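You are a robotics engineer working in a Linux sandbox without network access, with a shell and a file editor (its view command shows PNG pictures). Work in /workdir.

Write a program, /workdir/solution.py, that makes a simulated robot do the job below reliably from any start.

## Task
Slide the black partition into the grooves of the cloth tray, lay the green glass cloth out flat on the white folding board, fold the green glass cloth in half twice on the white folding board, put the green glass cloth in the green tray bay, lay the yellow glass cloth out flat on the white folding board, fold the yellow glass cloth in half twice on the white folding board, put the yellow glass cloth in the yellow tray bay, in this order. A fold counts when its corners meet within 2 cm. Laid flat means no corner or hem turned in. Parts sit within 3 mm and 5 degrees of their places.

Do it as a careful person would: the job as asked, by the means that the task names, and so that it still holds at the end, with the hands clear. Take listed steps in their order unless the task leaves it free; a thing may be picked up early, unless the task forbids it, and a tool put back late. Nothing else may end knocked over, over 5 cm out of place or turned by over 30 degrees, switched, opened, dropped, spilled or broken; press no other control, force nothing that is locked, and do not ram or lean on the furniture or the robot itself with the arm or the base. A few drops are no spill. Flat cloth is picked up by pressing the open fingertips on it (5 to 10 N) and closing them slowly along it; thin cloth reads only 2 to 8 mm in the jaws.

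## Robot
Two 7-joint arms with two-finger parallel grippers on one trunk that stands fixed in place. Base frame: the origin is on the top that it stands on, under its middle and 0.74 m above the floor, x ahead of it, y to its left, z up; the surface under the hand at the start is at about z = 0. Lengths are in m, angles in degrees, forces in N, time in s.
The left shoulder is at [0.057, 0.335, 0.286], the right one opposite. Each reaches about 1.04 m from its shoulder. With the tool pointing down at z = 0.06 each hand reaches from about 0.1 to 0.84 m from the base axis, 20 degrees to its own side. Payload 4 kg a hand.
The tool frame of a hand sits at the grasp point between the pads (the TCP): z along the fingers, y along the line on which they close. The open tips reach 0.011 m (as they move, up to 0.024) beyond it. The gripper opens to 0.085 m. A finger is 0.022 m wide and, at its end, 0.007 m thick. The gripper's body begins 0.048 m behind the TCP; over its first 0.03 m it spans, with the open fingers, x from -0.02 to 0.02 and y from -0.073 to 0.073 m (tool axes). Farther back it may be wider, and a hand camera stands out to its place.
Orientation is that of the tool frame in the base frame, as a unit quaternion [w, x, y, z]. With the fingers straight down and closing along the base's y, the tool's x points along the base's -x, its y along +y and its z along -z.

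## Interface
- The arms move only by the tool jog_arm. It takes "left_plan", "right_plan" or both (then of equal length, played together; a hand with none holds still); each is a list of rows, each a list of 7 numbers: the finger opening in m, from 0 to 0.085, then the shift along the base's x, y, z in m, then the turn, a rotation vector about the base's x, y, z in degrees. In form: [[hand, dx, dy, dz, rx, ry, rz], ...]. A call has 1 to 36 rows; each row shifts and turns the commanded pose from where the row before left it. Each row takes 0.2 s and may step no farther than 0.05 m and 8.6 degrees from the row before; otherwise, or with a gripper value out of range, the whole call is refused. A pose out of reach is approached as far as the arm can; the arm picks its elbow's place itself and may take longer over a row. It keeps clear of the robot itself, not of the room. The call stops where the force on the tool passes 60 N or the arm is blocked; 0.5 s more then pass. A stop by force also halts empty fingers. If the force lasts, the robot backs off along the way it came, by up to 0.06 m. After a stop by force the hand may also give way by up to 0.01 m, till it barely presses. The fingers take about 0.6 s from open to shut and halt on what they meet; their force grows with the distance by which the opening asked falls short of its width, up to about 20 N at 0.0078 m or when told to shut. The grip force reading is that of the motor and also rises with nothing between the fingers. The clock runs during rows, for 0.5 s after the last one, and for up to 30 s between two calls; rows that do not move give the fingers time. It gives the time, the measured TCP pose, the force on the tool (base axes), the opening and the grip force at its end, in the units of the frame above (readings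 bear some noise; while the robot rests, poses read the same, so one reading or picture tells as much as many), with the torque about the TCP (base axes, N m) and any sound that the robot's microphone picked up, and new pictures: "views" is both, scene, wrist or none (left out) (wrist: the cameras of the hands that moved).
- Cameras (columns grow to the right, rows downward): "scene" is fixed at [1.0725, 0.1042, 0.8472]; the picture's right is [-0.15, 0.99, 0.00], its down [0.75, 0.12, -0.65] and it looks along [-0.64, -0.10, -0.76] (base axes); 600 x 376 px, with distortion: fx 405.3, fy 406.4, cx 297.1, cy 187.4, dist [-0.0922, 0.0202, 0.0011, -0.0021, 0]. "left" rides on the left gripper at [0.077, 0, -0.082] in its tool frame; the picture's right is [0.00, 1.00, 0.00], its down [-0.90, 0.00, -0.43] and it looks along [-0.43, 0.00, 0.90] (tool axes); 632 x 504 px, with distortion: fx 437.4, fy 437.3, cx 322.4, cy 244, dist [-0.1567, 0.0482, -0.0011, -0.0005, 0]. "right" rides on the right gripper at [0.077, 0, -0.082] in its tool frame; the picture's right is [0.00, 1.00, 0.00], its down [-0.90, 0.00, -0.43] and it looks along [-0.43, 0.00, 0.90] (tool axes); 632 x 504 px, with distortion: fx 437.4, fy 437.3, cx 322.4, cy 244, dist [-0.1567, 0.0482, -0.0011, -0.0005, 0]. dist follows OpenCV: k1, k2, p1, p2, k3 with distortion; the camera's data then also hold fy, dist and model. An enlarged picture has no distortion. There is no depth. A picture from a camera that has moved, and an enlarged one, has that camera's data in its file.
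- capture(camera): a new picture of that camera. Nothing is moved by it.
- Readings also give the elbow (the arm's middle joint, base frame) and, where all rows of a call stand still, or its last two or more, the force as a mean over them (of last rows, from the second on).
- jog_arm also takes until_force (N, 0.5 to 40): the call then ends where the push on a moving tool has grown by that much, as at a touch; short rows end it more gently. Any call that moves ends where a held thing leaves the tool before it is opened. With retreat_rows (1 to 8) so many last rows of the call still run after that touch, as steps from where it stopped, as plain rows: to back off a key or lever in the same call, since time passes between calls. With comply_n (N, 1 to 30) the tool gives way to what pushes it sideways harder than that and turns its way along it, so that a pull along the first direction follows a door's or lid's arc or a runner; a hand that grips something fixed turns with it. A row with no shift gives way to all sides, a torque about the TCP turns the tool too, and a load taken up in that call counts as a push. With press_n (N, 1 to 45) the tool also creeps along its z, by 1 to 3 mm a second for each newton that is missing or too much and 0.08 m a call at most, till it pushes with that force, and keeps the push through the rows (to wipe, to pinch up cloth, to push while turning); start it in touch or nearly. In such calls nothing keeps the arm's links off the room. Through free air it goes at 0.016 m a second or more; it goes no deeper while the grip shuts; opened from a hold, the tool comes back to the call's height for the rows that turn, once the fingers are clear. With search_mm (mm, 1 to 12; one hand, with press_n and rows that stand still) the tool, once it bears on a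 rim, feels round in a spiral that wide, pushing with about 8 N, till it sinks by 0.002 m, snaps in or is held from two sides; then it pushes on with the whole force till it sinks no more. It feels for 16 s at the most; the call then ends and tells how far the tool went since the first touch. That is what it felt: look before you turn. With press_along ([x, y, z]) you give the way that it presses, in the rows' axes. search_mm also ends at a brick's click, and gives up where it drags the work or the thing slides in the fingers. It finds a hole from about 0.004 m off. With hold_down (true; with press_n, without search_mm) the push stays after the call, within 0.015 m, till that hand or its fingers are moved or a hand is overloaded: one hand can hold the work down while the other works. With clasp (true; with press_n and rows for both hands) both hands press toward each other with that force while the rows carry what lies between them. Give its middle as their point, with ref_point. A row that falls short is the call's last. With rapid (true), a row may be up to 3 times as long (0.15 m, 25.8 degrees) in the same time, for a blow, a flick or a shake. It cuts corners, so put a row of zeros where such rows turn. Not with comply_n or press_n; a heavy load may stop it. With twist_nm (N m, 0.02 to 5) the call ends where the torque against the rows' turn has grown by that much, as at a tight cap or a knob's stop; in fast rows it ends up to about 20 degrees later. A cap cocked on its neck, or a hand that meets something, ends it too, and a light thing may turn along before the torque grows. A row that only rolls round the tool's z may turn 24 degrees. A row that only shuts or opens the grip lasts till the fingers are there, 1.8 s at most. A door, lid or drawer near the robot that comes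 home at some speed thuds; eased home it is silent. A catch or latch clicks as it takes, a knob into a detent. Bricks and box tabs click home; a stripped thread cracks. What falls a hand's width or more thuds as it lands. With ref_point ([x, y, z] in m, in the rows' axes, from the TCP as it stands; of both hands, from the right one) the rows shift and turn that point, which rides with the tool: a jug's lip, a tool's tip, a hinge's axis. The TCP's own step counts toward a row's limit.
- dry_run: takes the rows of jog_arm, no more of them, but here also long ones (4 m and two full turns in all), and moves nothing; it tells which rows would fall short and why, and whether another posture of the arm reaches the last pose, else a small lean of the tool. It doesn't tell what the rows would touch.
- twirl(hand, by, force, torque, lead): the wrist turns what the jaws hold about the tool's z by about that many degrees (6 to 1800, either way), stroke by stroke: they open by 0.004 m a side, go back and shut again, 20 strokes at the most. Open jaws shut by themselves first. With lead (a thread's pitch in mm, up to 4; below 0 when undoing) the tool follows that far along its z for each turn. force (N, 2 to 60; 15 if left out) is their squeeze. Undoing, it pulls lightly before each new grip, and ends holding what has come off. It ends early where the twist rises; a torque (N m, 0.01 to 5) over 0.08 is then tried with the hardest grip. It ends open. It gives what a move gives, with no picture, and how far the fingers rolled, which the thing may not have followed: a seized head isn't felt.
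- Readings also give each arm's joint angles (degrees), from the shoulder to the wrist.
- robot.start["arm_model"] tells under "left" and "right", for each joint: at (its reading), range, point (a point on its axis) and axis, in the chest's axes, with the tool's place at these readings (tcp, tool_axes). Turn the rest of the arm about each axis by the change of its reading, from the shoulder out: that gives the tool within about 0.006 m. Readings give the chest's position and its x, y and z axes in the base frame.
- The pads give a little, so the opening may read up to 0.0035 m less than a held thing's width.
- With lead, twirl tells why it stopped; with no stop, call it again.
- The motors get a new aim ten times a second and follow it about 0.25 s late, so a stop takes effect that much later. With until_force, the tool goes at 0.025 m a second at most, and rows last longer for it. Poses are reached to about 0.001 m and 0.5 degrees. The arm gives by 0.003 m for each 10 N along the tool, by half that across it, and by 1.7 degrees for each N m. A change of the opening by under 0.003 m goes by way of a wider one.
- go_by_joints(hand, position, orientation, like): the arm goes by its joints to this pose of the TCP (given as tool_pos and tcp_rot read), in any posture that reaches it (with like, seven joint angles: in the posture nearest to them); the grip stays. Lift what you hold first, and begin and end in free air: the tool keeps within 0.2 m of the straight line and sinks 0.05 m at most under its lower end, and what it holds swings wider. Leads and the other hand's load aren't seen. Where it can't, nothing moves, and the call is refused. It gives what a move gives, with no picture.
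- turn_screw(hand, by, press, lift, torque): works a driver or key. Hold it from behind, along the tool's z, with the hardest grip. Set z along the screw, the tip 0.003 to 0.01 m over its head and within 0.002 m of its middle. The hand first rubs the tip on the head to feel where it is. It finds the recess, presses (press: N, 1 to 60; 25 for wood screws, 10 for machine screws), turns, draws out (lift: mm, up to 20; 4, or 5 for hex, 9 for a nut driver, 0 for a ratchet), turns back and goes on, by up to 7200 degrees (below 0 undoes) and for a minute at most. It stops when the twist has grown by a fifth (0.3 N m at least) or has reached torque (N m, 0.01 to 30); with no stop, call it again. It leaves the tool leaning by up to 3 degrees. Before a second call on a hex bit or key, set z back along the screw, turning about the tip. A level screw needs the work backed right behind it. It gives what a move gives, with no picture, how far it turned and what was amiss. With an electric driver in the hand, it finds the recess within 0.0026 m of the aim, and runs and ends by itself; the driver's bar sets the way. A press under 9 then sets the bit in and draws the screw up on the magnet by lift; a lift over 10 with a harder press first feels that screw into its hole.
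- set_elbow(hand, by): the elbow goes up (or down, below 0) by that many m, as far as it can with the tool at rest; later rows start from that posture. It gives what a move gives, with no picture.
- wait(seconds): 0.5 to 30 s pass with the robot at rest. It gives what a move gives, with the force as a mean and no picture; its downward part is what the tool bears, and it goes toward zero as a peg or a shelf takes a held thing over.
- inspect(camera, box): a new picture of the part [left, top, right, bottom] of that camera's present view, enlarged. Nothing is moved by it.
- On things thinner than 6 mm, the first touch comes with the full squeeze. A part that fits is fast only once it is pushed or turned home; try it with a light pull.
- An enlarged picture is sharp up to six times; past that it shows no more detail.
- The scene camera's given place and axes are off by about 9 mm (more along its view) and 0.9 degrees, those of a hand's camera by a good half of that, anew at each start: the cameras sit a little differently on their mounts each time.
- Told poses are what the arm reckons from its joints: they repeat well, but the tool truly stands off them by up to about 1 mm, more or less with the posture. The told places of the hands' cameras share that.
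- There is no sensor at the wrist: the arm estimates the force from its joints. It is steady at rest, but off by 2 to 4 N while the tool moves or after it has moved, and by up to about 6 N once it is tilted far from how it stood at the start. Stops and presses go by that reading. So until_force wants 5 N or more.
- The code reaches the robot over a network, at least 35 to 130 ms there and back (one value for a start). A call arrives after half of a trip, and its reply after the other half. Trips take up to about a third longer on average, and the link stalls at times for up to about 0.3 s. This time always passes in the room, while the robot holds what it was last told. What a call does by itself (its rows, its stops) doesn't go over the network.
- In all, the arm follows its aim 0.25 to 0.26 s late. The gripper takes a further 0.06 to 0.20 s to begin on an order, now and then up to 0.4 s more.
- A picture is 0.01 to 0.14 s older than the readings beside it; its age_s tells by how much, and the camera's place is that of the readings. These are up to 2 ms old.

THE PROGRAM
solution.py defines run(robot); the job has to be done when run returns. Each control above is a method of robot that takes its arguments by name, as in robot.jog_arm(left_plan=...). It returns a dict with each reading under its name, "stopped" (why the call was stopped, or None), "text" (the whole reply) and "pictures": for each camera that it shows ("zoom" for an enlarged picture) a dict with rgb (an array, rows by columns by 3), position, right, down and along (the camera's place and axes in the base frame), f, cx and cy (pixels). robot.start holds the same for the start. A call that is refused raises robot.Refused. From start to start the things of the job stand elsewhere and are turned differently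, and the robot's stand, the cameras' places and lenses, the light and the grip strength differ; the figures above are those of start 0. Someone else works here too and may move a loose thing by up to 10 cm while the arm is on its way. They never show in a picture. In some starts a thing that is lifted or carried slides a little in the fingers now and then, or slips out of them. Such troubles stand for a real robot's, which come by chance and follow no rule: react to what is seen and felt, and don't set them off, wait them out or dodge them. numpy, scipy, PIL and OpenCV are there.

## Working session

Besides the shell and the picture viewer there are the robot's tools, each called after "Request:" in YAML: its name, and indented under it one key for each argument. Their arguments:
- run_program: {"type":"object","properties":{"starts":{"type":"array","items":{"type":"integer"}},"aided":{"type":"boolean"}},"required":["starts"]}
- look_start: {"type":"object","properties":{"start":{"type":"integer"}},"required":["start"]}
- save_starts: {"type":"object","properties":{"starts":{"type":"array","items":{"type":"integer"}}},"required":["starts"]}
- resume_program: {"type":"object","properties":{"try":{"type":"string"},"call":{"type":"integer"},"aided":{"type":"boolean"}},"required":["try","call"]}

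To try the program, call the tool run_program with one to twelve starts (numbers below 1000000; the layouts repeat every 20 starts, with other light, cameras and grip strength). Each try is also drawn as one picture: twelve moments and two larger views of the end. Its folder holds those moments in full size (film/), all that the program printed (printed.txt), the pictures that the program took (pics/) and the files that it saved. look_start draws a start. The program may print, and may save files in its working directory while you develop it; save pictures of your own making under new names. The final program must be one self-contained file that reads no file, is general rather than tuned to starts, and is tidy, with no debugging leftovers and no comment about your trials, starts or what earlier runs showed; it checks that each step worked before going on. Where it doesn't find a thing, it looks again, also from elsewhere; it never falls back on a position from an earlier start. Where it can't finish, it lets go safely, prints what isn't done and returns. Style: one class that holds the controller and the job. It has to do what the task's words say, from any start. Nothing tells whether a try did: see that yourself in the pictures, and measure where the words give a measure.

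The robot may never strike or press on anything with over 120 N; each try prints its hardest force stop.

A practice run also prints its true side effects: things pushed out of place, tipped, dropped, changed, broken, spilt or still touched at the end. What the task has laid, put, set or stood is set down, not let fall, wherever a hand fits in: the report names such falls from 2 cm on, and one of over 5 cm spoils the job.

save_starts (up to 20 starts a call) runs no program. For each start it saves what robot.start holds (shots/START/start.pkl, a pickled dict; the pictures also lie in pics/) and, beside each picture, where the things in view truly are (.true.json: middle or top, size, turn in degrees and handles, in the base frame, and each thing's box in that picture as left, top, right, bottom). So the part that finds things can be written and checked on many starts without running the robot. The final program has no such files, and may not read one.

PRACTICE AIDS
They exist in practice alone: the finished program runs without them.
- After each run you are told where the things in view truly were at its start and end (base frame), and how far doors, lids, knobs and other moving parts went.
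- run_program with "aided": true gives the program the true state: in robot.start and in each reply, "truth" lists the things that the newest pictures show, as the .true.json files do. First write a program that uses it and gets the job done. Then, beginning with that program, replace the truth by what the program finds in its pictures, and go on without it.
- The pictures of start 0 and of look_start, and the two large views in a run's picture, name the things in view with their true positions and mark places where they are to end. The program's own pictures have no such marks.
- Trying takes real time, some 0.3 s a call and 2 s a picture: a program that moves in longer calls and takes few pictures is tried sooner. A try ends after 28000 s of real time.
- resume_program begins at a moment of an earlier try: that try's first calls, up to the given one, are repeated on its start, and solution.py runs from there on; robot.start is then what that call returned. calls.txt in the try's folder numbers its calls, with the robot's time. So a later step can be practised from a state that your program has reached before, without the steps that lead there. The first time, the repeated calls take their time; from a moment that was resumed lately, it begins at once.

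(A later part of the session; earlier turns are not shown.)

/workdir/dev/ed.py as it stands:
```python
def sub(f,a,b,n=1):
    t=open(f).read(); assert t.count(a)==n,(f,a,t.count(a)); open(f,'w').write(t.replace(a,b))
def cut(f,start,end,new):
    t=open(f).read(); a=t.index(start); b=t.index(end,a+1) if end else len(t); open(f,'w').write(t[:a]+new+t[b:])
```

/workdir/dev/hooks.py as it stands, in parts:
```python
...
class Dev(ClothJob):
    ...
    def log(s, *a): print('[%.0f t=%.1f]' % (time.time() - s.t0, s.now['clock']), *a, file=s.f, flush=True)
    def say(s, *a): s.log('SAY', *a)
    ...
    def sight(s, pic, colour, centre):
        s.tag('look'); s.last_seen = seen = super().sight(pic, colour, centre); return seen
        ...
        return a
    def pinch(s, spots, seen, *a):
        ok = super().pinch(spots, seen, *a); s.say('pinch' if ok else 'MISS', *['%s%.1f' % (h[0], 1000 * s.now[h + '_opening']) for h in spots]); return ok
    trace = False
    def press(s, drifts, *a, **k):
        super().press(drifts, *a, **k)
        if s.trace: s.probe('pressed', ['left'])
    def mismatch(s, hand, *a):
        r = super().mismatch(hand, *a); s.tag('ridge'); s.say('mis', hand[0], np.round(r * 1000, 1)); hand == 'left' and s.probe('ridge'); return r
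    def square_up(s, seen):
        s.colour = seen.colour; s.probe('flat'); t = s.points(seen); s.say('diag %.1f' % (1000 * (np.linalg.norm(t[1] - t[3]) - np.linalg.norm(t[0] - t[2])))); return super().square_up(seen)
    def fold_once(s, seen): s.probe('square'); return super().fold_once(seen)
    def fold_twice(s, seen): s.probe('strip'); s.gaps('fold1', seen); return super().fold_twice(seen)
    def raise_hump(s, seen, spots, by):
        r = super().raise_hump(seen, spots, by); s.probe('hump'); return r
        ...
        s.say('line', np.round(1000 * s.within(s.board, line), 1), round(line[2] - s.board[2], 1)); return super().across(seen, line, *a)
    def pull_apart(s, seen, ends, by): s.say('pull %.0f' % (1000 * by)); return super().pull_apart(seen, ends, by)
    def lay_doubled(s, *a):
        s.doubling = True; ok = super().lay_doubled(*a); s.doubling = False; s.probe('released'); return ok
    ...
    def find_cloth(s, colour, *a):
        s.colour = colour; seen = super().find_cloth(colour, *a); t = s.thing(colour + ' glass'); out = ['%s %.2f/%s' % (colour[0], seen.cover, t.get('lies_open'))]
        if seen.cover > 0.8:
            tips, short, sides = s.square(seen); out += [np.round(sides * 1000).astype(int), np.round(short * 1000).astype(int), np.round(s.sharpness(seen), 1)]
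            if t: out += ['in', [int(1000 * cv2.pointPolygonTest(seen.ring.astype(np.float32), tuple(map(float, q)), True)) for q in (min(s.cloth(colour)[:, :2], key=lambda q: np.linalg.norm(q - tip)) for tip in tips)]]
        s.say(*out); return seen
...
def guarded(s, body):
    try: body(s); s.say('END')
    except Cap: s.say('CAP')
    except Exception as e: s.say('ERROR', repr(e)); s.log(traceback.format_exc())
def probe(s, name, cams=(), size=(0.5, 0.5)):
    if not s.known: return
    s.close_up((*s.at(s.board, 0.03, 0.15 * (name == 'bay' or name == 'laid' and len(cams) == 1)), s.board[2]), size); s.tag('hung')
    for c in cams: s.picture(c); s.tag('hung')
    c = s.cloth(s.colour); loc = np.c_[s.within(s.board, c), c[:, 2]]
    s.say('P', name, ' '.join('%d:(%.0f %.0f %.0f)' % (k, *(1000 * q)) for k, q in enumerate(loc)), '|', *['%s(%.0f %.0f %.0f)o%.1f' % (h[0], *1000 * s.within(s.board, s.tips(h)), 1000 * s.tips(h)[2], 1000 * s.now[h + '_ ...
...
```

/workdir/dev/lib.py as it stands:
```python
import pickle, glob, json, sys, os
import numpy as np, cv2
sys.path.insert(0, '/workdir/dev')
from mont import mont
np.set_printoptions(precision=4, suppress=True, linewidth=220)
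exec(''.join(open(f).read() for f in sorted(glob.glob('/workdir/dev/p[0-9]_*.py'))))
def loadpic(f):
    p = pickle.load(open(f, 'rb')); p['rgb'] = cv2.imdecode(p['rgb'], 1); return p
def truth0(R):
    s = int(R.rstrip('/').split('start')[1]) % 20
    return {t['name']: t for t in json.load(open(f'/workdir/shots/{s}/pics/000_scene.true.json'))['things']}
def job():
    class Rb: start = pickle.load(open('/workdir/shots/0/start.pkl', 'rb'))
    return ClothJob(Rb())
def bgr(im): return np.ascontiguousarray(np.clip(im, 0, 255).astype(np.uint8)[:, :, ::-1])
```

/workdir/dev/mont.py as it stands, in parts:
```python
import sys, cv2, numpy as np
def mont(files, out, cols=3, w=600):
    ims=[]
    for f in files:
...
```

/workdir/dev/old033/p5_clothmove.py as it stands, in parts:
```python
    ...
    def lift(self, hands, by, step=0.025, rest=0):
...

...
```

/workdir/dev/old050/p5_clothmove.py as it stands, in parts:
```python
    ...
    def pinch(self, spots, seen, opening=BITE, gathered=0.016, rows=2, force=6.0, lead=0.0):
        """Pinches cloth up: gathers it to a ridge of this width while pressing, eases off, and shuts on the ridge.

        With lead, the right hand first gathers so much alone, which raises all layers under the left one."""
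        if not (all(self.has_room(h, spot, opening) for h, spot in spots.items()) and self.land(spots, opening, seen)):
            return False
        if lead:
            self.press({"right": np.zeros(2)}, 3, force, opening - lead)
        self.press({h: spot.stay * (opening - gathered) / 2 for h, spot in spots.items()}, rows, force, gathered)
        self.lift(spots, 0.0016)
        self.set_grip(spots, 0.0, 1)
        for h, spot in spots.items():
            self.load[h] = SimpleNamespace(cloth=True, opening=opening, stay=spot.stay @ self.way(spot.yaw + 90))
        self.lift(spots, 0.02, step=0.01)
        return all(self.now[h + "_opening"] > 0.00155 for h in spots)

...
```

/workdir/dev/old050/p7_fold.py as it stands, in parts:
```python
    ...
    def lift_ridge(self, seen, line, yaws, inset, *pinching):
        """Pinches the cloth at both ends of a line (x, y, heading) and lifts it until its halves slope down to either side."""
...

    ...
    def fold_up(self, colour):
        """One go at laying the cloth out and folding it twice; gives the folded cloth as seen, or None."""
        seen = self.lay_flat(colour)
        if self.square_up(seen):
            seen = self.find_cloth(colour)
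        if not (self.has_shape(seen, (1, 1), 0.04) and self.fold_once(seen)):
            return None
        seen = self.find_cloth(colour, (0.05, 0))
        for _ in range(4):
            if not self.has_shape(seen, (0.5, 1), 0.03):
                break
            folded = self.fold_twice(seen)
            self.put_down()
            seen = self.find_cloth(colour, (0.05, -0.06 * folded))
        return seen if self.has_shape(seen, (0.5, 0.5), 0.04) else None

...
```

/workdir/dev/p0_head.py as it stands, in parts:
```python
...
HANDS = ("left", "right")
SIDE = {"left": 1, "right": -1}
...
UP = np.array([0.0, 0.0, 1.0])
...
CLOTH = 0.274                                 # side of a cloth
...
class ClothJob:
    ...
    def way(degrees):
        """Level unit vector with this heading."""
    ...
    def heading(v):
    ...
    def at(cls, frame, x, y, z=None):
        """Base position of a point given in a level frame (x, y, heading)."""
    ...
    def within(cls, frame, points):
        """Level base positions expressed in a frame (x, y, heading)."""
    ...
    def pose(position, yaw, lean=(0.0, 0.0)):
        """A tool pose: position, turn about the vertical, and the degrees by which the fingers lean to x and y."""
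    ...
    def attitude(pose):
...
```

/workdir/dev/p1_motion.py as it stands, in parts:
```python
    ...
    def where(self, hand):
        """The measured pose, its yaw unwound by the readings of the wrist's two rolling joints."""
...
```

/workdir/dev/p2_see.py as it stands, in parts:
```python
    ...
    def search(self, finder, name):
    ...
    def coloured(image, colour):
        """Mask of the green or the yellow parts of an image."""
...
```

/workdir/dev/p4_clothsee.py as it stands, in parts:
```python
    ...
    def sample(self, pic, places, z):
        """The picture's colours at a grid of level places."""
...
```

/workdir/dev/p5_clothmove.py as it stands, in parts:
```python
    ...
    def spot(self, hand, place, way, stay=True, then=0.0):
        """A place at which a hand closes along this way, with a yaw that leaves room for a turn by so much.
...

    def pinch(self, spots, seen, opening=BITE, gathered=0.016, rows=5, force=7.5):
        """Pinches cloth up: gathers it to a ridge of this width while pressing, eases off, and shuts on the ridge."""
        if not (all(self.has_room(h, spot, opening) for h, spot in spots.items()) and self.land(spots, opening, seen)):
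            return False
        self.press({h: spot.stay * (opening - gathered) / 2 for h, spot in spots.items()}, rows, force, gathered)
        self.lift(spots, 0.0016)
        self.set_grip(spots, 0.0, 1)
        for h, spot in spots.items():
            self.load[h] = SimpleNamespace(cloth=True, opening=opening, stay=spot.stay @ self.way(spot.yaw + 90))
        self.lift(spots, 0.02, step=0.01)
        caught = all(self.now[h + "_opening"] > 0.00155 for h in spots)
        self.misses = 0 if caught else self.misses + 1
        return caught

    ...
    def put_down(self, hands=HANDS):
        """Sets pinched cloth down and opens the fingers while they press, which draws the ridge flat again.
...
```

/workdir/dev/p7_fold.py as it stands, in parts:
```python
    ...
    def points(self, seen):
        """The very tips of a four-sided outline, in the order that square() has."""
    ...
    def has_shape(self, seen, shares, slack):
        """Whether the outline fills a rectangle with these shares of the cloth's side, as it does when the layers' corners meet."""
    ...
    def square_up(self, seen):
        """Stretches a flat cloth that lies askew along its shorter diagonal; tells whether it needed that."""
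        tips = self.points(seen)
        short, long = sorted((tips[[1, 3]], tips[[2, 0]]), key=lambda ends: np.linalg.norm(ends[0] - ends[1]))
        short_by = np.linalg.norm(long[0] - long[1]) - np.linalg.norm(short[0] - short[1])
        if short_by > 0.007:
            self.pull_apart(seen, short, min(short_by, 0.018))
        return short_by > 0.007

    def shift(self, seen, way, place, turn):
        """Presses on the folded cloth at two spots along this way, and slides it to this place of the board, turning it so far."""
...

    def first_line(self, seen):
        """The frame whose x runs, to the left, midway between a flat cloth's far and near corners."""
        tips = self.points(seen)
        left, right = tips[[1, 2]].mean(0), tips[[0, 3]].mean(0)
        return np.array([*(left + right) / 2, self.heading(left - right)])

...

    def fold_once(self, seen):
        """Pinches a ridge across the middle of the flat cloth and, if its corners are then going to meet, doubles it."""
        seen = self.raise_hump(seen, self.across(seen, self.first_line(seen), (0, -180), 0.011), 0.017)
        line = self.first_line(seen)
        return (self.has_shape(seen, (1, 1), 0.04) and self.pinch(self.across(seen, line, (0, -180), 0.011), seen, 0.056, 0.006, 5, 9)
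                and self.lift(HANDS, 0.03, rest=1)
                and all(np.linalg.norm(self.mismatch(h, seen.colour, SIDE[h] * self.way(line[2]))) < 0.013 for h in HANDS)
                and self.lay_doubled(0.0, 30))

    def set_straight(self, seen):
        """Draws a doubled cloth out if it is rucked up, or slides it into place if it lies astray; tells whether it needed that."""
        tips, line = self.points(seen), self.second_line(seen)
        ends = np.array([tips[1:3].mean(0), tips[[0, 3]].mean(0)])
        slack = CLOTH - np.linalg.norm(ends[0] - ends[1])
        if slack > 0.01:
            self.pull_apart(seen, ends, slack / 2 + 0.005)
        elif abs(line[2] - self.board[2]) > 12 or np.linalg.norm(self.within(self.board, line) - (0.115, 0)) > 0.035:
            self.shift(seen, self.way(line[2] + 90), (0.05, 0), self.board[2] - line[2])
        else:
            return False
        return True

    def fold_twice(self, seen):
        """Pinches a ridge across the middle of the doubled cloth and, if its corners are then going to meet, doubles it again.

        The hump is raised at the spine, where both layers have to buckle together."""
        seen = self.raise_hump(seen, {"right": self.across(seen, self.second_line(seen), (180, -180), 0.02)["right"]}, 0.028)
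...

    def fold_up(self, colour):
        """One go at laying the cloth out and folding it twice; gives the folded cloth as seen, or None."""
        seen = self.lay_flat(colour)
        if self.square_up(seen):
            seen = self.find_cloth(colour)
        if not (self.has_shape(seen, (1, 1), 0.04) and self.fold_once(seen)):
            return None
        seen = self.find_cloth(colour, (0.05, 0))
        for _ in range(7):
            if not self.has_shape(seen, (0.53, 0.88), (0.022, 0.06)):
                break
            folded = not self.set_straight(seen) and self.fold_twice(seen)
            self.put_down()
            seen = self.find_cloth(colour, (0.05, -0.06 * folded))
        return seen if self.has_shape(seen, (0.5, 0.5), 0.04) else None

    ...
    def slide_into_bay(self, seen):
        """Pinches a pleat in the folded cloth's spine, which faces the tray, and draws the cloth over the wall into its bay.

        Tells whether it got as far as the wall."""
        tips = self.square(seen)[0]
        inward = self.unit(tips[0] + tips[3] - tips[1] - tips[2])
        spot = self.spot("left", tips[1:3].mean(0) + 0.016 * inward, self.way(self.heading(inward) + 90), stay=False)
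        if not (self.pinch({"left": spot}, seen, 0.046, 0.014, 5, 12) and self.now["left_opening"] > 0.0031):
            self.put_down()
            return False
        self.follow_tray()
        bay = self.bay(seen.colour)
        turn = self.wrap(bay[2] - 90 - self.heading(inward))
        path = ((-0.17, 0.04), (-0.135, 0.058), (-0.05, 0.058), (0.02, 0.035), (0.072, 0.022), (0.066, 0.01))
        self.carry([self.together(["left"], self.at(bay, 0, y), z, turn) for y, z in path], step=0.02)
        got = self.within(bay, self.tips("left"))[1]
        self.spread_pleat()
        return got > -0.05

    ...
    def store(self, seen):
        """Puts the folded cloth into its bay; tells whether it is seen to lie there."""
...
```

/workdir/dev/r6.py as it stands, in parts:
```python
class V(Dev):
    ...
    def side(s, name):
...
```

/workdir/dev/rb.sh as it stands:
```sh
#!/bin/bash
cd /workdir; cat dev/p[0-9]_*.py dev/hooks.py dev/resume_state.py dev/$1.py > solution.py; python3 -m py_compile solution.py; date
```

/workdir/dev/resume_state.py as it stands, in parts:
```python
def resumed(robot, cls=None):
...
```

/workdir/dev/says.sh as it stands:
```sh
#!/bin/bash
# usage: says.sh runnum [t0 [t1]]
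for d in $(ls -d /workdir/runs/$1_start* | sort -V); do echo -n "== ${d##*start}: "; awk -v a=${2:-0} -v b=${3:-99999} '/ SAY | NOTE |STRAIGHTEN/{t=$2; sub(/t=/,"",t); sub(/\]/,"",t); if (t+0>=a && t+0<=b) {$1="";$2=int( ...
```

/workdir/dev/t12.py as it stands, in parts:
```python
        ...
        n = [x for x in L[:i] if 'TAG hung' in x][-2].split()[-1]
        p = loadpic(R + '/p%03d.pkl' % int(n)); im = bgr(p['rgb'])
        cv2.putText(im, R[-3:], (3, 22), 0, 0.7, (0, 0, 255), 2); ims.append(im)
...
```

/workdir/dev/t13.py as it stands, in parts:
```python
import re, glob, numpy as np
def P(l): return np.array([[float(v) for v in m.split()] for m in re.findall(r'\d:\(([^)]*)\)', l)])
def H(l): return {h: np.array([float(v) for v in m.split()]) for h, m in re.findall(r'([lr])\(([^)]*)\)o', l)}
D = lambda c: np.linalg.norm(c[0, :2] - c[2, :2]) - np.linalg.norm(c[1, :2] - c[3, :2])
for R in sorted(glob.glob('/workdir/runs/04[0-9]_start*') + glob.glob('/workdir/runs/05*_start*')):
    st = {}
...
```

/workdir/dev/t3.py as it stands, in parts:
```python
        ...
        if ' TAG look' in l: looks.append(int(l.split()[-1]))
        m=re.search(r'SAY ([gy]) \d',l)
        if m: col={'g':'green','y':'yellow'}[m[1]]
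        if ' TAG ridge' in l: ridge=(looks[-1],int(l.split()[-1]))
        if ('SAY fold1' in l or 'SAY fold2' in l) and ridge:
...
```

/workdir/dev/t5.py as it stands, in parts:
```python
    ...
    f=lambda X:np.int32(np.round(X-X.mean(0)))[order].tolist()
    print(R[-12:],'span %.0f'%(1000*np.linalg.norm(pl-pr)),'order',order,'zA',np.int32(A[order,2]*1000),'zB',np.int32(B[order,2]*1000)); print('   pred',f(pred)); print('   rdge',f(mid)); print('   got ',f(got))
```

```bash
cd /workdir/dev; cat > /tmp/e2.py <<'E'
from ed import *
sub('p5_clothmove.py', '''rows=5, force=7.5):
        """Pinches cloth up: gathers it to a ridge of this width while pressing, eases off, and shuts on the ridge."""
''', '''rows=5, force=7.5, lead=0.0):
        """Pinches cloth up: gathers it to a ridge of this width while pressing, eases off, and shuts on the ridge.

        With lead, the right hand first gathers so much alone, which raises all layers under the left one."""
''')
sub('p5_clothmove.py', '''        self.press({h: spot.stay * (opening''', '''        if lead:
            self.press({"right": np.zeros(2)}, 4, force, opening - lead)
        self.press({h: spot.stay * (opening''')
sub('p7_fold.py', 'min(short_by, 0.018)', 'min(0.0045 + short_by / 2, 0.018)')
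cut('p7_fold.py', '    def first_line', '    def lay_doubled', '''    def lift_ridge(self, seen, line, yaws, inset, **pinching):
        """Pinches the cloth at both ends of a line (x, y, heading) and lifts it until its halves slope down to either side."""
        local = self.within(line, seen.ring)
        crossing = local[np.argsort(np.abs(local[:, 1]))[:48], 0]
        ends = {h: np.median(crossing[SIDE[h] * (crossing - crossing.mean()) >= 0]) - SIDE[h] * inset for h in HANDS}
        spots = {h: SimpleNamespace(place=self.at(line, ends[h], 0), yaw=line[2] + yaw, stay=np.zeros(2)) for h, yaw in zip(HANDS, yaws)}
        return self.pinch(spots, seen, **pinching) and self.lift(HANDS, 0.03, rest=1)

''')
cut('p7_fold.py', '    def fold_once', '    def fold_up', '''    def fold_once(self, seen):
        """Pinches a ridge across the middle of the flat cloth and, if its corners are then going to meet, doubles it."""
        tips = self.points(seen)
        left, right = tips[[1, 2]].mean(0), tips[[0, 3]].mean(0)
        line = np.array([*(left + right) / 2, self.heading(left - right)])
        return (self.lift_ridge(seen, line, (0, -180), 0.011, gathered=0.006, force=9)
                and all(np.linalg.norm(self.mismatch(h, seen.colour, SIDE[h] * self.way(line[2]))) < 0.013 for h in HANDS)
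                and self.lay_doubled(0.0, 30))

    def fold_twice(self, seen):
        """Doubles the doubled cloth in the same way; one that is rucked up or lies astray is only set straight."""
        tips = self.points(seen)
        line = np.array([*tips[:2].mean(0), self.heading(tips[1] - tips[0]) - 90])
        ends = np.array([tips[1:3].mean(0), tips[[0, 3]].mean(0)])
        slack = CLOTH - np.linalg.norm(ends[0] - ends[1])
        if slack > 0.01:
            self.pull_apart(seen, ends, slack / 2 + 0.005)
            return False
        if abs(line[2] - self.board[2]) > 12 or np.linalg.norm(self.within(self.board, line) - (0.115, 0)) > 0.035:
            self.shift(seen, self.way(line[2] + 90), (0.05, 0), self.board[2] - line[2])
            return False
        return (self.lift_ridge(seen, line, (180, -180), 0.023, opening=0.058, gathered=0.009, force=12, lead=0.02)
                and self.now["left_opening"] > 0.003 and np.linalg.norm(self.mismatch("left", seen.colour, self.way(line[2]))) < 0.014
                and self.lay_doubled(-0.06, 40))

''')
sub('p7_fold.py', 'folded = not self.set_straight(seen) and self.fold_twice(seen)', 'folded = self.fold_twice(seen)')
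sub('p7_fold.py', 'seen, 0.046, 0.014, 5, 12)', 'seen, opening=0.046, gathered=0.014, force=12)')
cut('hooks.py', '    def raise_hump', '    def pull_apart', '''    def lift_ridge(s, seen, line, *a, **k):
        s.say('line', np.round(1000 * s.within(s.board, line), 1), round(line[2] - s.board[2], 1)); ok = super().lift_ridge(seen, line, *a, **k); s.probe('ridge'); return ok
''')
sub('hooks.py', " hand == 'left' and s.probe('ridge');", "")
sub('hooks.py', '''    def pinch(s, spots, seen, *a):
        ok = super().pinch(spots, seen, *a);''', '''    def pinch(s, spots, seen, **a):
        ok = super().pinch(spots, seen, **a);''')
E
PYTHONPATH=. python3 /tmp/e2.py; cat > r10.py <<'E'
class V(Dev):
    colour = 'yellow'; refuse = 1
    def mismatch(s, hand, colour, out):
        r = super().mismatch(hand, colour, out)
        if s.refuse and abs(out[0]) > 0.7: s.refuse -= 1; return r + 1
        return r
def body(s):
    seen = s.find_cloth('yellow')
    if s.square_up(seen): seen = s.find_cloth('yellow')
    ok = s.fold_once(seen); s.say('fold1 ->', ok); s.put_down()
    if not ok: return
    seen = s.find_cloth('yellow', (0.05, 0))
    for _ in range(5):
        if not s.has_shape(seen, (0.53, 0.88), (0.022, 0.06)): break
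        folded = s.fold_twice(seen); s.say('fold2 ->', folded); s.put_down()
        seen = s.find_cloth('yellow', (0.05, -0.06 * folded))
    if s.has_shape(seen, (0.5, 0.5), 0.04): s.say('store', s.store(seen))
def run(robot):
    s = resumed(robot, V); s.cap = 500; guarded(s, body)
E
./rb.sh r10
```

```text
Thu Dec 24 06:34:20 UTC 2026
```

Request:
resume_program:
  try: "038_start130"
  call: 137
  aided: true

```text
start 130: the program ran to its end; ended at 395 s after 109 calls; force stops 0; side effects: none; picture: runs/052_start130/film.png
truly, at the start (base frame, m): partition middle [0.27, 0.13, 0.03], turned 90.0 degrees; green glass cloth middle [0.563, -0.243, 0.016], its own corners [[0.557, -0.265, 0.001], [0.67, -0.226, 0.001], [0.556, -0.242, 0.003], [0.548, -0.232, 0.003]], 35% lying open; white folding board top [0.485, 0.105, 0.005], turned 90.0 degrees; green tray bay top [0.564, 0.415, 0.004], turned 90.0 degrees; yellow glass cloth middle [0.297, -0.211, 0.014], its own corners [[0.212, -0.188, 0.003], [0.322, -0.142, 0.001], [0.221, -0.256, 0.001], [0.202, -0.173, 0.001]], 30% lying open; yellow tray bay top [0.376, 0.415, 0.004], turned 90.0 degrees; cloth tray middle [0.47, 0.415, 0.018], turned 90.0 degrees
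truly, at the end (base frame, m): partition middle [0.47, 0.416, 0.034], turned 90.0 degrees; green glass cloth middle [0.563, -0.243, 0.016], its own corners [[0.557, -0.265, 0.001], [0.67, -0.226, 0.001], [0.556, -0.242, 0.003], [0.548, -0.232, 0.003]], 35% lying open; white folding board top [0.485, 0.105, 0.005], turned 90.0 degrees; green tray bay top [0.564, 0.415, 0.004], turned 90.0 degrees; yellow glass cloth middle [0.531, 0.113, 0.01], its own corners [[0.63, 0.018, 0.007], [0.569, 0.242, 0.009], [0.56, 0.252, 0.006], [0.62, 0.027, 0.006]], 46% lying open; yellow tray bay top [0.376, 0.415, 0.004], turned 90.0 degrees
```

```bash
cd /workdir/dev; ./says.sh 052 | tr ';' '\n' | cut -c1-170
```

```text
== 130:  232 y 0.99/1.0 [271 275 271 274] [1 1 1 2] [0.6 1. 1. 1. ] in [-4, -4, -4, -1]
 232 P flat 0:(149 -132 6) 1:(134 144 7) 2:(-148 137 6) 3:(-128 -135 6) |
 232 diag -14.9
 232 pull 12
 243 y 0.95/1.0 [270 273 271 274] [1 2 0 5] [0.6 0.8 0.9 0.9] in [-4, -3, -3, -1]
 243 P square 0:(139 -134 6) 1:(131 141 9) 2:(-147 124 6) 3:(-136 -145 9) |
 243 line [-3.5 -4.6] 91.5
 255 pinch l2.4 r2.4
 256 P ridge 0:(105 -140 6) 1:(93 140 9) 2:(-111 130 6) 3:(-95 -142 9) | l(-7 125 57)o2.4 r(-0 -124 54)o2.4
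 256 mis l [ 0.7 -5.8]
 256 mis r [4.8 1.1]
 264 P laid 0:(122 -146 8) 1:(119 134 11) 2:(123 134 7) 3:(115 -141 6) | l(-0 126 15)o2.4 r(-0 -127 15)o2.4
 267 P released 0:(122 -146 8) 1:(119 134 11) 2:(123 134 7) 3:(115 -141 6) | l(-31 127 67)o22.4 r(-31 -126 68)o22.4
 267 fold1 -> True
 270 STRAIGHTEN go_ r
 275 y 0.49/0.54
 275 P strip 0:(122 -146 8) 1:(119 134 11) 2:(123 134 7) 3:(115 -141 6) |
 275 fold1 [145 283] [[7, -5, 2], [-4, 0, 4]]
 275 line [122.1 -6.5] -0.2
 296 pinch l2.7 r2.7
 297 P ridge 0:(111 -108 11) 1:(103 102 10) 2:(105 107 6) 3:(105 -105 6) | l(105 -6 55)o2.7 r(19 -6 59)o2.7
 297 fold2 -> False
 308 y 0.42/0.47
 308 P strip 0:(124 -134 6) 1:(112 124 11) 2:(116 120 6) 3:(120 -124 6) |
 308 fold1 [138 258] [[-4, 10, 0], [-4, 4, 5]]
 308 pull 16
 316 fold2 -> False
 319 y 0.46/0.51
 319 P strip 0:(126 -144 7) 1:(109 135 12) 2:(114 133 6) 3:(121 -134 6) |
 319 fold1 [139 278] [[5, -10, 1], [-5, 2, 6]]
 319 line [118.9 -4.8] 2.7
 336 pinch l3.2 r4.1
 337 P ridge 0:(124 -98 8) 1:(95 101 11) 2:(93 106 7) 3:(118 -93 6) | l(95 -5 55)o3.2 r(19 -9 58)o4.1
 337 mis l [ 14.3 -19.4]
 337 fold2 -> False
 352 y 0.44/0.46
 352 P strip 0:(125 -130 7) 1:(97 132 8) 2:(95 132 6) 3:(119 -122 6) |
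 352 fold1 [149 262] [[6, -8, 1], [2, 0, 2]]
 352 pull 15
 361 fold2 -> False
 363 y 0.46/0.49
 363 P strip 0:(127 -136 8) 1:(96 142 12) 2:(94 144 6) 3:(121 -128 6) |
 363 fold1 [140 281] [[6, -8, 2], [2, -2, 6]]
 363 line [112.7 2.5] 5.8
 379 pinch l4.1 r3.6
 380 P ridge 0:(132 -81 8) 1:(84 108 10) 2:(78 117 6) 3:(124 -77 6) | l(89 0 55)o4.1 r(16 -8 57)o3.6
 380 mis l [ 26. -30.4]
 380 fold2 -> False
 395 y 0.42/0.46
 395 END
```

```bash
cd /workdir/dev; python3 tags2.py 4 420 look,ridge 270 400 052_start130; grep -E "jog" /workdir/runs/052_start130/log.txt | awk '/t=28[0-9]|t=29[0-6]|t=37[0-9]/' | sed "s/'j', \[[^]]*\], 'el', \[[^]]*\]//g" | cut -c1-300
```

```text
[136 t=280.7]   jog 15 {'rapid': True} ('l', [0.59, 0.097, 0.082, 179.771, 0.344, 0.228], 'F', [0.4, 1.4, 0.8], 'o', 0.058, 'T', [-0.19, 0.13, 0.1], ) ('r', [0.49, 0.097, 0.085, -180.481, 35.166, -0.148], 'F', [-1.5, 0.2, 1.2], 'o', 0.0585, 'T', [-0.07, 0.01, 0.02], )
[141 t=282.3]   jog 3 {} ('l', [0.59, 0.098, 0.027, 179.885, -0.115, -0.229], 'F', [0.7, -0.5, 1.9], 'o', 0.058, 'T', [0.24, 0.26, -0.03], ) ('r', [0.489, 0.098, 0.031, -180.12, 35.166, -0.037], 'F', [-1.1, -0.6, 1.6], 'o', 0.0585, 'T', [0.07, -0.21, 0.01], )
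[149 t=284.7]   jog 8 {'press_n': 12} ('r', [0.494, 0.097, 0.032, -180.12, 35.384, -0.619], 'F', [-1.9, -4.0, 14.2], 'o', 0.0376, 'T', [-0.39, -0.08, 0.06], )
[164 t=288.5]   jog 9 {'press_n': 12} ('l', [0.592, 0.097, 0.032, 180.0, 0.344, -0.344], 'F', [1.0, 0.2, 12.8], 'o', 0.01, 'T', [-0.08, 0.28, -0.18], ) ('r', [0.495, 0.097, 0.033, -180.361, 35.385, 0.005], 'F', [-1.7, -2.6, 13.7], 'o', 0.0121, 'T', [-0.32, -0.37, 0.0], )
[168 t=289.3]   jog 1 {} ('l', [0.591, 0.097, 0.032, 180.0, 0.0, -0.229], 'F', [0.8, -0.1, 5.4], 'o', 0.0095, 'T', [-0.11, 0.27, -0.18], ) ('r', [0.492, 0.098, 0.033, -180.24, 35.166, 0.043], 'F', [0.4, -1.8, 7.1], 'o', 0.0116, 'T', [-0.04, -0.37, 0.04], )
[193 t=294.9]   jog 1 {} ('l', [0.591, 0.098, 0.032, 179.885, -0.344, -0.343], 'F', [-0.6, 1.2, 6.0], 'o', 0.0027, 'T', [-0.03, 0.07, -0.2], ) ('r', [0.492, 0.099, 0.034, -180.481, 35.529, 0.084], 'F', [0.0, -1.0, 6.5], 'o', 0.0032, 'T', [0.2, -0.24, 0.17], )
[198 t=296.2]   jog 3 {} ('l', [0.59, 0.098, 0.049, 179.885, -0.344, -0.229], 'F', [-0.5, -0.3, -0.2], 'o', 0.0027, 'T', [0.12, 0.1, -0.03], ) ('r', [0.49, 0.098, 0.05, -180.24, 35.166, -0.19], 'F', [-0.2, 0.1, -0.1], 'o', 0.0027, 'T', [-0.04, 0.05, -0.01], )
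[386 t=370.3]   jog 3 {} ('l', [0.573, 0.104, 0.028, 185.845, 0.0, 0.0], 'F', [0.7, -0.2, 0.7], 'o', 0.0585, 'T', [0.01, 0.27, -0.14], ) ('r', [0.484, 0.094, 0.029, -174.456, 35.661, 3.243], 'F', [-0.4, -0.4, 2.4], 'o', 0.058, 'T', [-0.02, 0.22, 0.09], )
[393 t=372.7]   jog 8 {'press_n': 12} ('r', [0.49, 0.096, 0.031, -174.329, 36.223, 3.544], 'F', [-2.9, -2.0, 13.8], 'o', 0.0381, 'T', [-0.34, -0.3, -0.15], )
[407 t=375.9]   jog 9 {'press_n': 12} ('l', [0.576, 0.101, 0.032, 185.616, 0.48, -0.435], 'F', [0.0, -1.0, 11.7], 'o', 0.008, 'T', [-0.35, 0.01, -0.09], ) ('r', [0.49, 0.097, 0.032, -174.329, 36.077, 4.237], 'F', [-2.1, -1.5, 13.5], 'o', 0.0071, 'T', [-0.07, -0.18, -0.17], )
[410 t=376.7]   jog 1 {} ('l', [0.575, 0.103, 0.032, 185.845, 0.246, -0.332], 'F', [0.5, -1.1, 6.2], 'o', 0.0077, 'T', [-0.13, 0.05, -0.12], ) ('r', [0.488, 0.097, 0.032, -174.329, 35.974, 4.116], 'F', [1.9, -0.1, 6.9], 'o', 0.0068, 'T', [0.12, 0.03, -0.02], )
[416 t=378.0]   jog 1 {} ('l', [0.575, 0.103, 0.032, 185.731, 0.017, -0.343], 'F', [0.2, -1.2, 6.1], 'o', 0.0041, 'T', [-0.11, 0.01, -0.11], ) ('r', [0.488, 0.097, 0.032, -174.082, 36.337, 3.98], 'F', [1.1, -1.1, 7.4], 'o', 0.0041, 'T', [0.11, 0.05, 0.0], )
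[421 t=379.0]   jog 2 {} ('l', [0.573, 0.104, 0.049, 185.731, -0.343, -0.017], 'F', [0.6, -0.2, 0.6], 'o', 0.0041, 'T', [0.03, 0.09, 0.05], ) ('r', [0.486, 0.095, 0.048, -174.095, 35.844, 3.715], 'F', [-1.2, -0.5, -1.0], 'o', 0.0036, 'T', [0.04, -0.18, -0.04], )
```

View /workdir/pics/m.png

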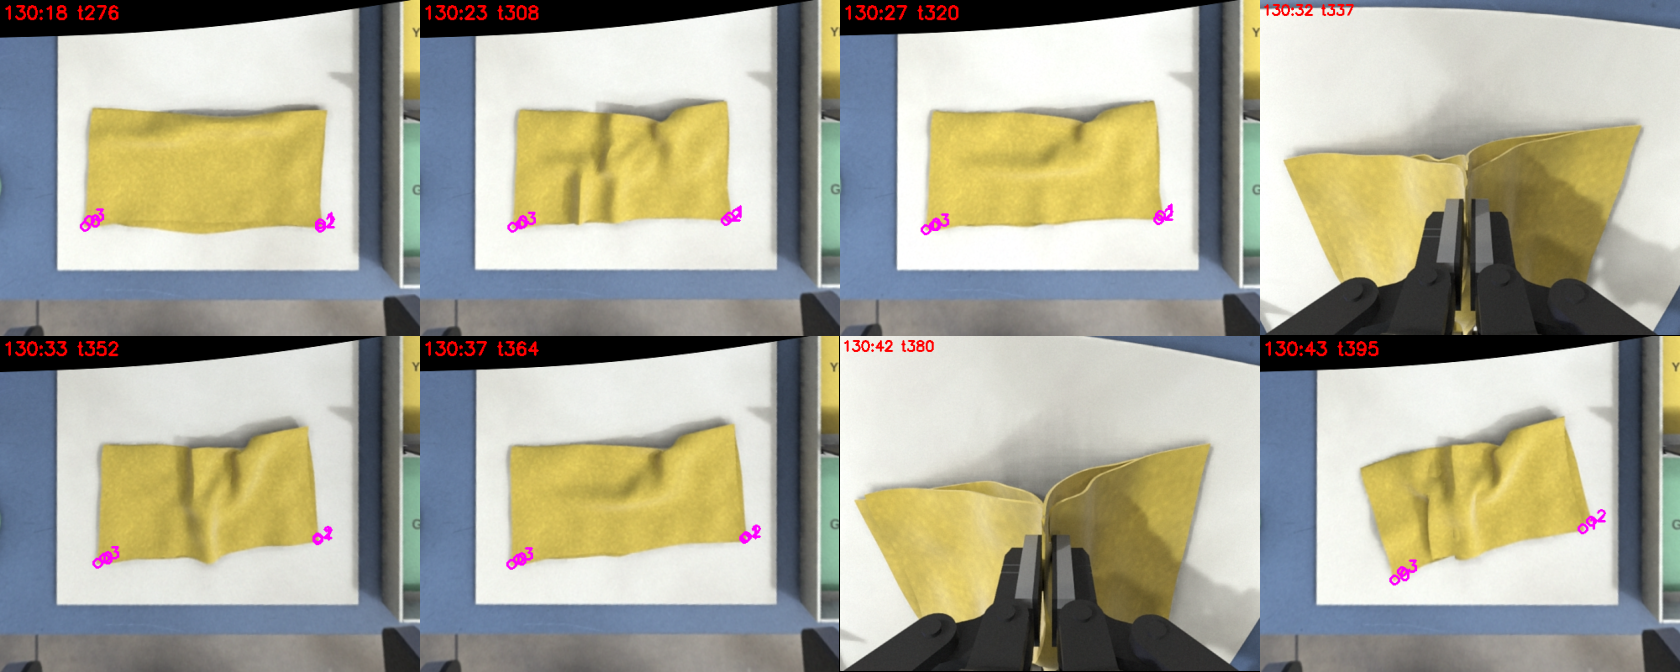

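```bash
cd /workdir/dev; cat > t14.py <<'E'
from lib import *
import re
J = job(); ims = []
def P(l): return np.array([[float(v) for v in m.split()] for m in re.findall(r'\d:\(([^)]*)\)', l)])
def H(l): return {h: np.array([float(v) for v in m.split()]) for h, m in re.findall(r'([lr])\(([^)]*)\)o', l)}
for R in sorted(glob.glob('/workdir/runs/04[0-9]_start*') + glob.glob('/workdir/runs/05*_start*')):
    L = open(R + '/log.txt').read().split('\n'); colour = 'yellow'
    for i, l in enumerate(L):
        m = re.search(r'SAY ([gy]) \d', l)
        if m: colour = {'g': 'green', 'y': 'yellow'}[m.group(1)]
        if 'TAG ridge' not in l: continue
        pr = [x for x in L[:i] if 'SAY P ridge' in x]
        if not pr: continue
        c, h = P(pr[-1]), H(pr[-1])
        if len(h) < 2 or np.linalg.norm(h['l'] - h['r']) > 150: continue
        pic = loadpic(R + '/p%03d.pkl' % int(l.split()[-1])); pose = pic['poses']['left']
        tips = pose[:3] + 0.0248 * J.attitude(pose).apply(UP); frame = np.array([*tips[:2], pose[3] - 180])
        grid = np.stack(np.meshgrid(np.arange(0.055, 0.16, 0.001), np.arange(-0.05, 0.06, 0.001), indexing="ij"), -1); cs = []
        for side in (1, -1):
            col = J.sample(pic, J.at(frame, grid[..., 1:], side * grid[..., :1]), 0.008)
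            cells = grid[cv2.erode(np.uint8(J.coloured(col, colour)), np.ones((3, 3))) > 0]
            cs.append(cells[cells.sum(1) > cells.sum(1).max() - 0.01].mean(0) * 1000)
        rel = J.within(np.array([*h['l'][:2], frame[2] - pic['board'][2]]), c)
        A, B = [np.where(rel[:, 1] * s > 0)[0] for s in (1, -1)]
        A, B = A[np.argsort(c[A, 2])], B[np.argsort(c[B, 2])]
        nxt = [x for x in L[i:] if re.search(r'SAY (fold2 \[|fold2 max|[gy] \d)', x)][:2]
        print(R[-12:], re.search(r'l\([^)]*\)o(\S+)', pr[-1]).group(1), 'z%d' % h['l'][2], 'seen', np.int32(cs[0]), np.int32(cs[1]), 'span %.0f' % (cs[0][0] + cs[1][0]), '| true low %.0f top %.0f' % tuple(rel[A[k], 1] - rel[B[k], 1] for k in (0, 1)), '|', *[x.split('SAY')[1][:24] for x in nxt])
        im = bgr(pic['rgb'][60:330]); cv2.putText(im, R[-12:], (3, 22), 0, 0.7, (0, 0, 255), 2); ims.append(im)
mont(ims[-24:], '/workdir/pics/m.png', 4, 420)
E
python3 t14.py
```

```text
040_start130 2.7 z54 seen [103   2] [103  18] span 207 | true low 214 top 208 |  y 0.22/0.26
040_start130 2.7 z54 seen [103   3] [104  15] span 208 | true low 214 top 208 |  y 0.22/0.26
047_start130 4.4 z57 seen [93  3] [95 -3] span 190 | true low 197 top 200 |  y 0.42/0.48  y 0.21/0.26
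047_start130 4.8 z56 seen [ 89 -11] [80 -7] span 170 | true low 172 top 183 |  y 0.21/0.26
048_start129 2.5 z59 seen [107   0] [102   4] span 211 | true low 226 top 194 |  g 0.32/0.34  g 0.32/0.34
048_start200 2.4 z56 seen [105   0] [106  -5] span 212 | true low 224 top 201 |  g 0.31/0.33  g 0.31/0.33
048_start201 3.2 z54 seen [105   8] [103   0] span 209 | true low 221 top 184 |  g 0.33/0.36  g 0.33/0.36
048_start201 3.5 z55 seen [97 -2] [96  0] span 194 | true low 204 top 204 |  g 0.25/0.27  fold2 [145 146] max 17 
048_start202 4.4 z57 seen [93  7] [93 10] span 187 | true low 195 top 195 |  g 0.28/0.29  fold2 [152 165] max 24 
048_start202 3.2 z57 seen [94  5] [93 14] span 188 | true low 198 top 195 |  y 0.24/0.27  fold2 [138 142] max 25 
048_start204 2.3 z56 seen [99  3] [107  -1] span 207 | true low 221 top 194 |  g 0.31/0.34  g 0.30/0.34
048_start204 5.6 z55 seen [92 10] [92 17] span 185 | true low 195 top 173 |  g 0.26/0.28  fold2 [143 148] max 16 
048_start205 4.8 z55 seen [94  3] [95  7] span 190 | true low 202 top 194 |  g 0.25/0.27  fold2 [143 148] max 13 
048_start207 2.3 z55 seen [103 -10] [102   4] span 206 | true low 219 top 196 |  g 0.30/0.32  g 0.30/0.32
048_start207 3.2 z55 seen [95  3] [100   3] span 196 | true low 204 top 200 |  g 0.25/0.27  fold2 [141 149] max 19 
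048_start208 2.3 z55 seen [99 -5] [105   4] span 205 | true low 214 top 208 |  g 0.30/0.31  g 0.29/0.31
048_start208 6.9 z54 seen [95  0] [101   8] span 197 | true low 199 top 205 |  g 0.26/0.28  fold2 [144 149] max 23 
048_start211 4.8 z59 seen [90  4] [93  6] span 184 | true low 194 top 194 |  g 0.25/0.28  fold2 [144 147] max 15 
048_start211 4.4 z57 seen [94  8] [ 92 -12] span 187 | true low 192 top 192 |  y 0.25/0.29  fold2 [142 150] max 23 
048_start216 5.9 z57 seen [90 10] [101   8] span 192 | true low 205 top 185 |
049_start130 6.8 z56 seen [93 18] [79 24] span 172 | true low 183 top 189 |  y 0.26/0.29  fold2 [145 152] max 28 
050_start130 4.1 z55 seen [101  18] [91 16] span 193 | true low 200 top 195 |
052_start130 3.2 z55 seen [102   0] [89 19] span 192 | true low 200 top 200 |  y 0.44/0.46  y 0.46/0.49
052_start130 4.1 z55 seen [107  -1] [81 28] span 189 | true low 198 top 193 |  y 0.42/0.46
```

View /workdir/pics/m.png

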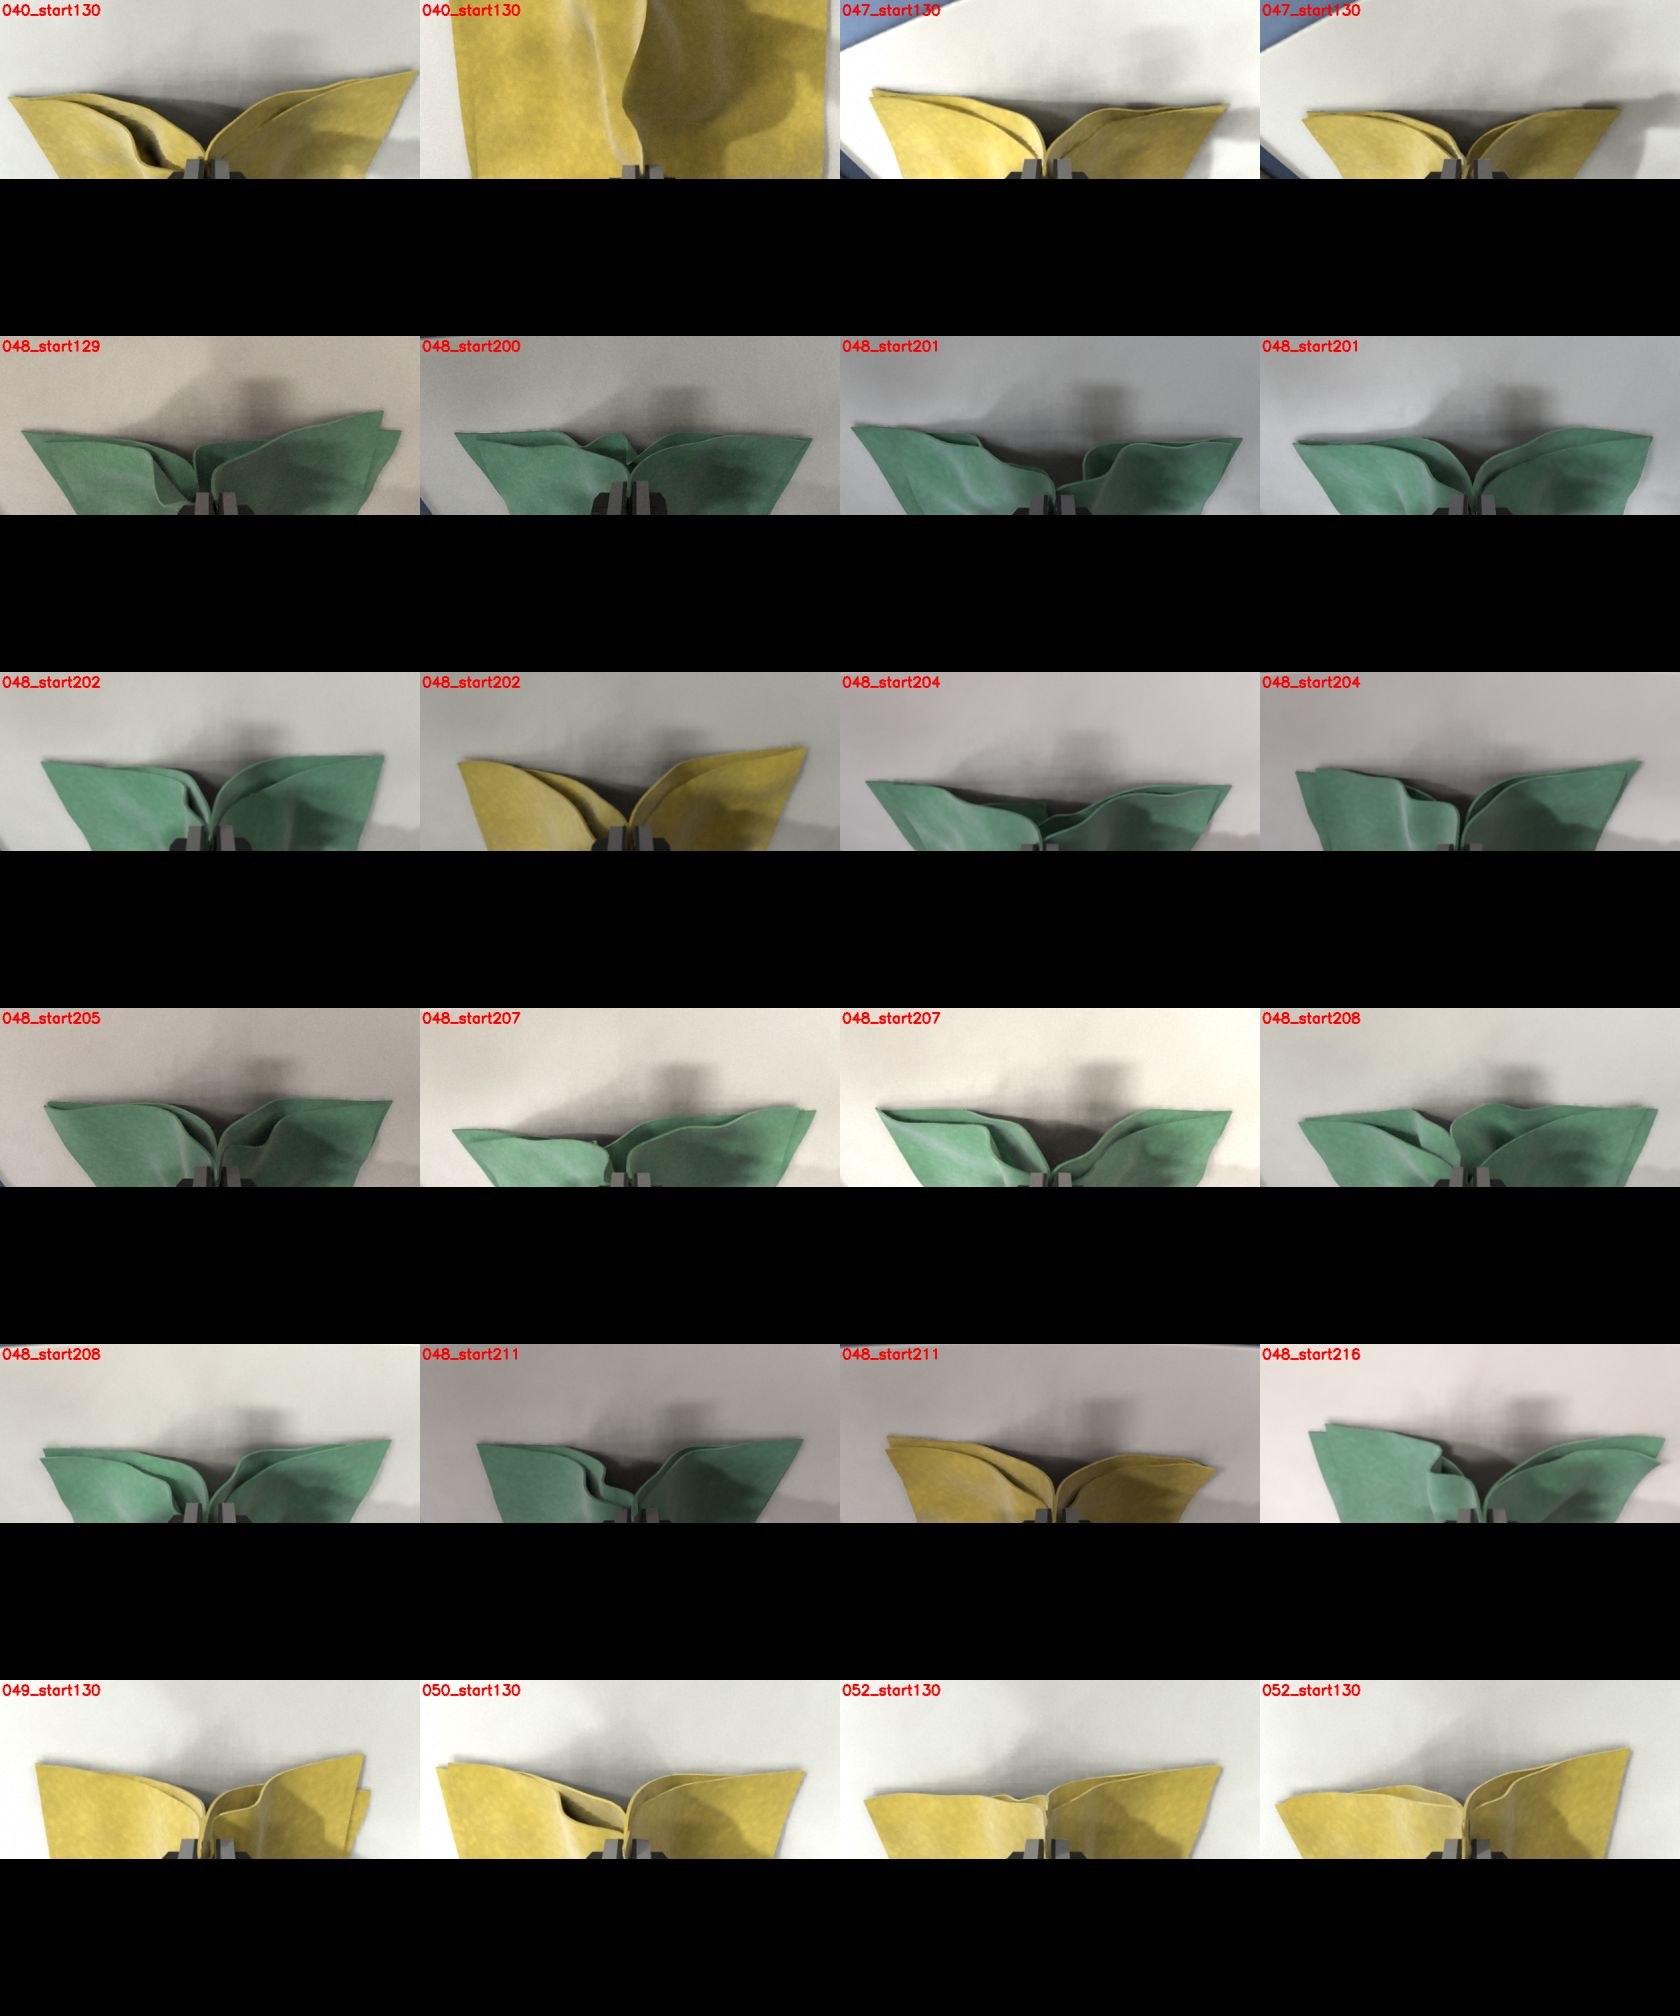

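```bash
cd /workdir/dev; cat > t15.py <<'E'
from lib import *
import re
J = job()
for R in sorted(glob.glob('/workdir/runs/048_start*') + glob.glob('/workdir/runs/05*_start*')):
    L = open(R + '/log.txt').read().split('\n'); colour = 'yellow'; out = []
    for i, l in enumerate(L):
        m = re.search(r'SAY ([gy]) \d', l)
        if m: colour = {'g': 'green', 'y': 'yellow'}[m.group(1)]
        if 'SAY P strip' not in l: continue
        pic = loadpic(R + '/p%03d.pkl' % int([x for x in L[:i] if 'TAG look' in x][-1].split()[-1])); J.board, J.tray = pic['board'], pic['tray']
        t = J.points(J.sight(pic, colour, J.board[:2])); out.append(np.int32(1000 * np.linalg.norm(t - np.roll(t, -1, 0), axis=1)).tolist())
    print(R[-12:], out[:5])
E
python3 t15.py
```

```text
048_start129 [[280, 140, 280, 142]]
048_start200 [[283, 140, 271, 138]]
048_start201 [[279, 140, 282, 139], [281, 139, 281, 136]]
048_start202 [[282, 142, 284, 139], [278, 124, 280, 135]]
048_start203 [[278, 140, 283, 141], [278, 141, 281, 142], [278, 141, 283, 141], [278, 141, 283, 141]]
048_start204 [[278, 138, 280, 139], [282, 138, 284, 122]]
048_start205 [[279, 139, 285, 136]]
048_start206 []
048_start207 [[280, 141, 282, 140], [280, 143, 283, 137]]
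048_start208 [[278, 137, 282, 138], [281, 141, 279, 140]]
048_start211 [[280, 138, 282, 141], [278, 137, 277, 142]]
048_start216 [[280, 139, 279, 136]]
050_start130 [[279, 127, 281, 139]]
051_start130 [[279, 262, 266, 187]]
052_start130 [[279, 138, 276, 141], [258, 140, 245, 139], [279, 139, 262, 140], [263, 136, 244, 140], [280, 140, 266, 140]]
```

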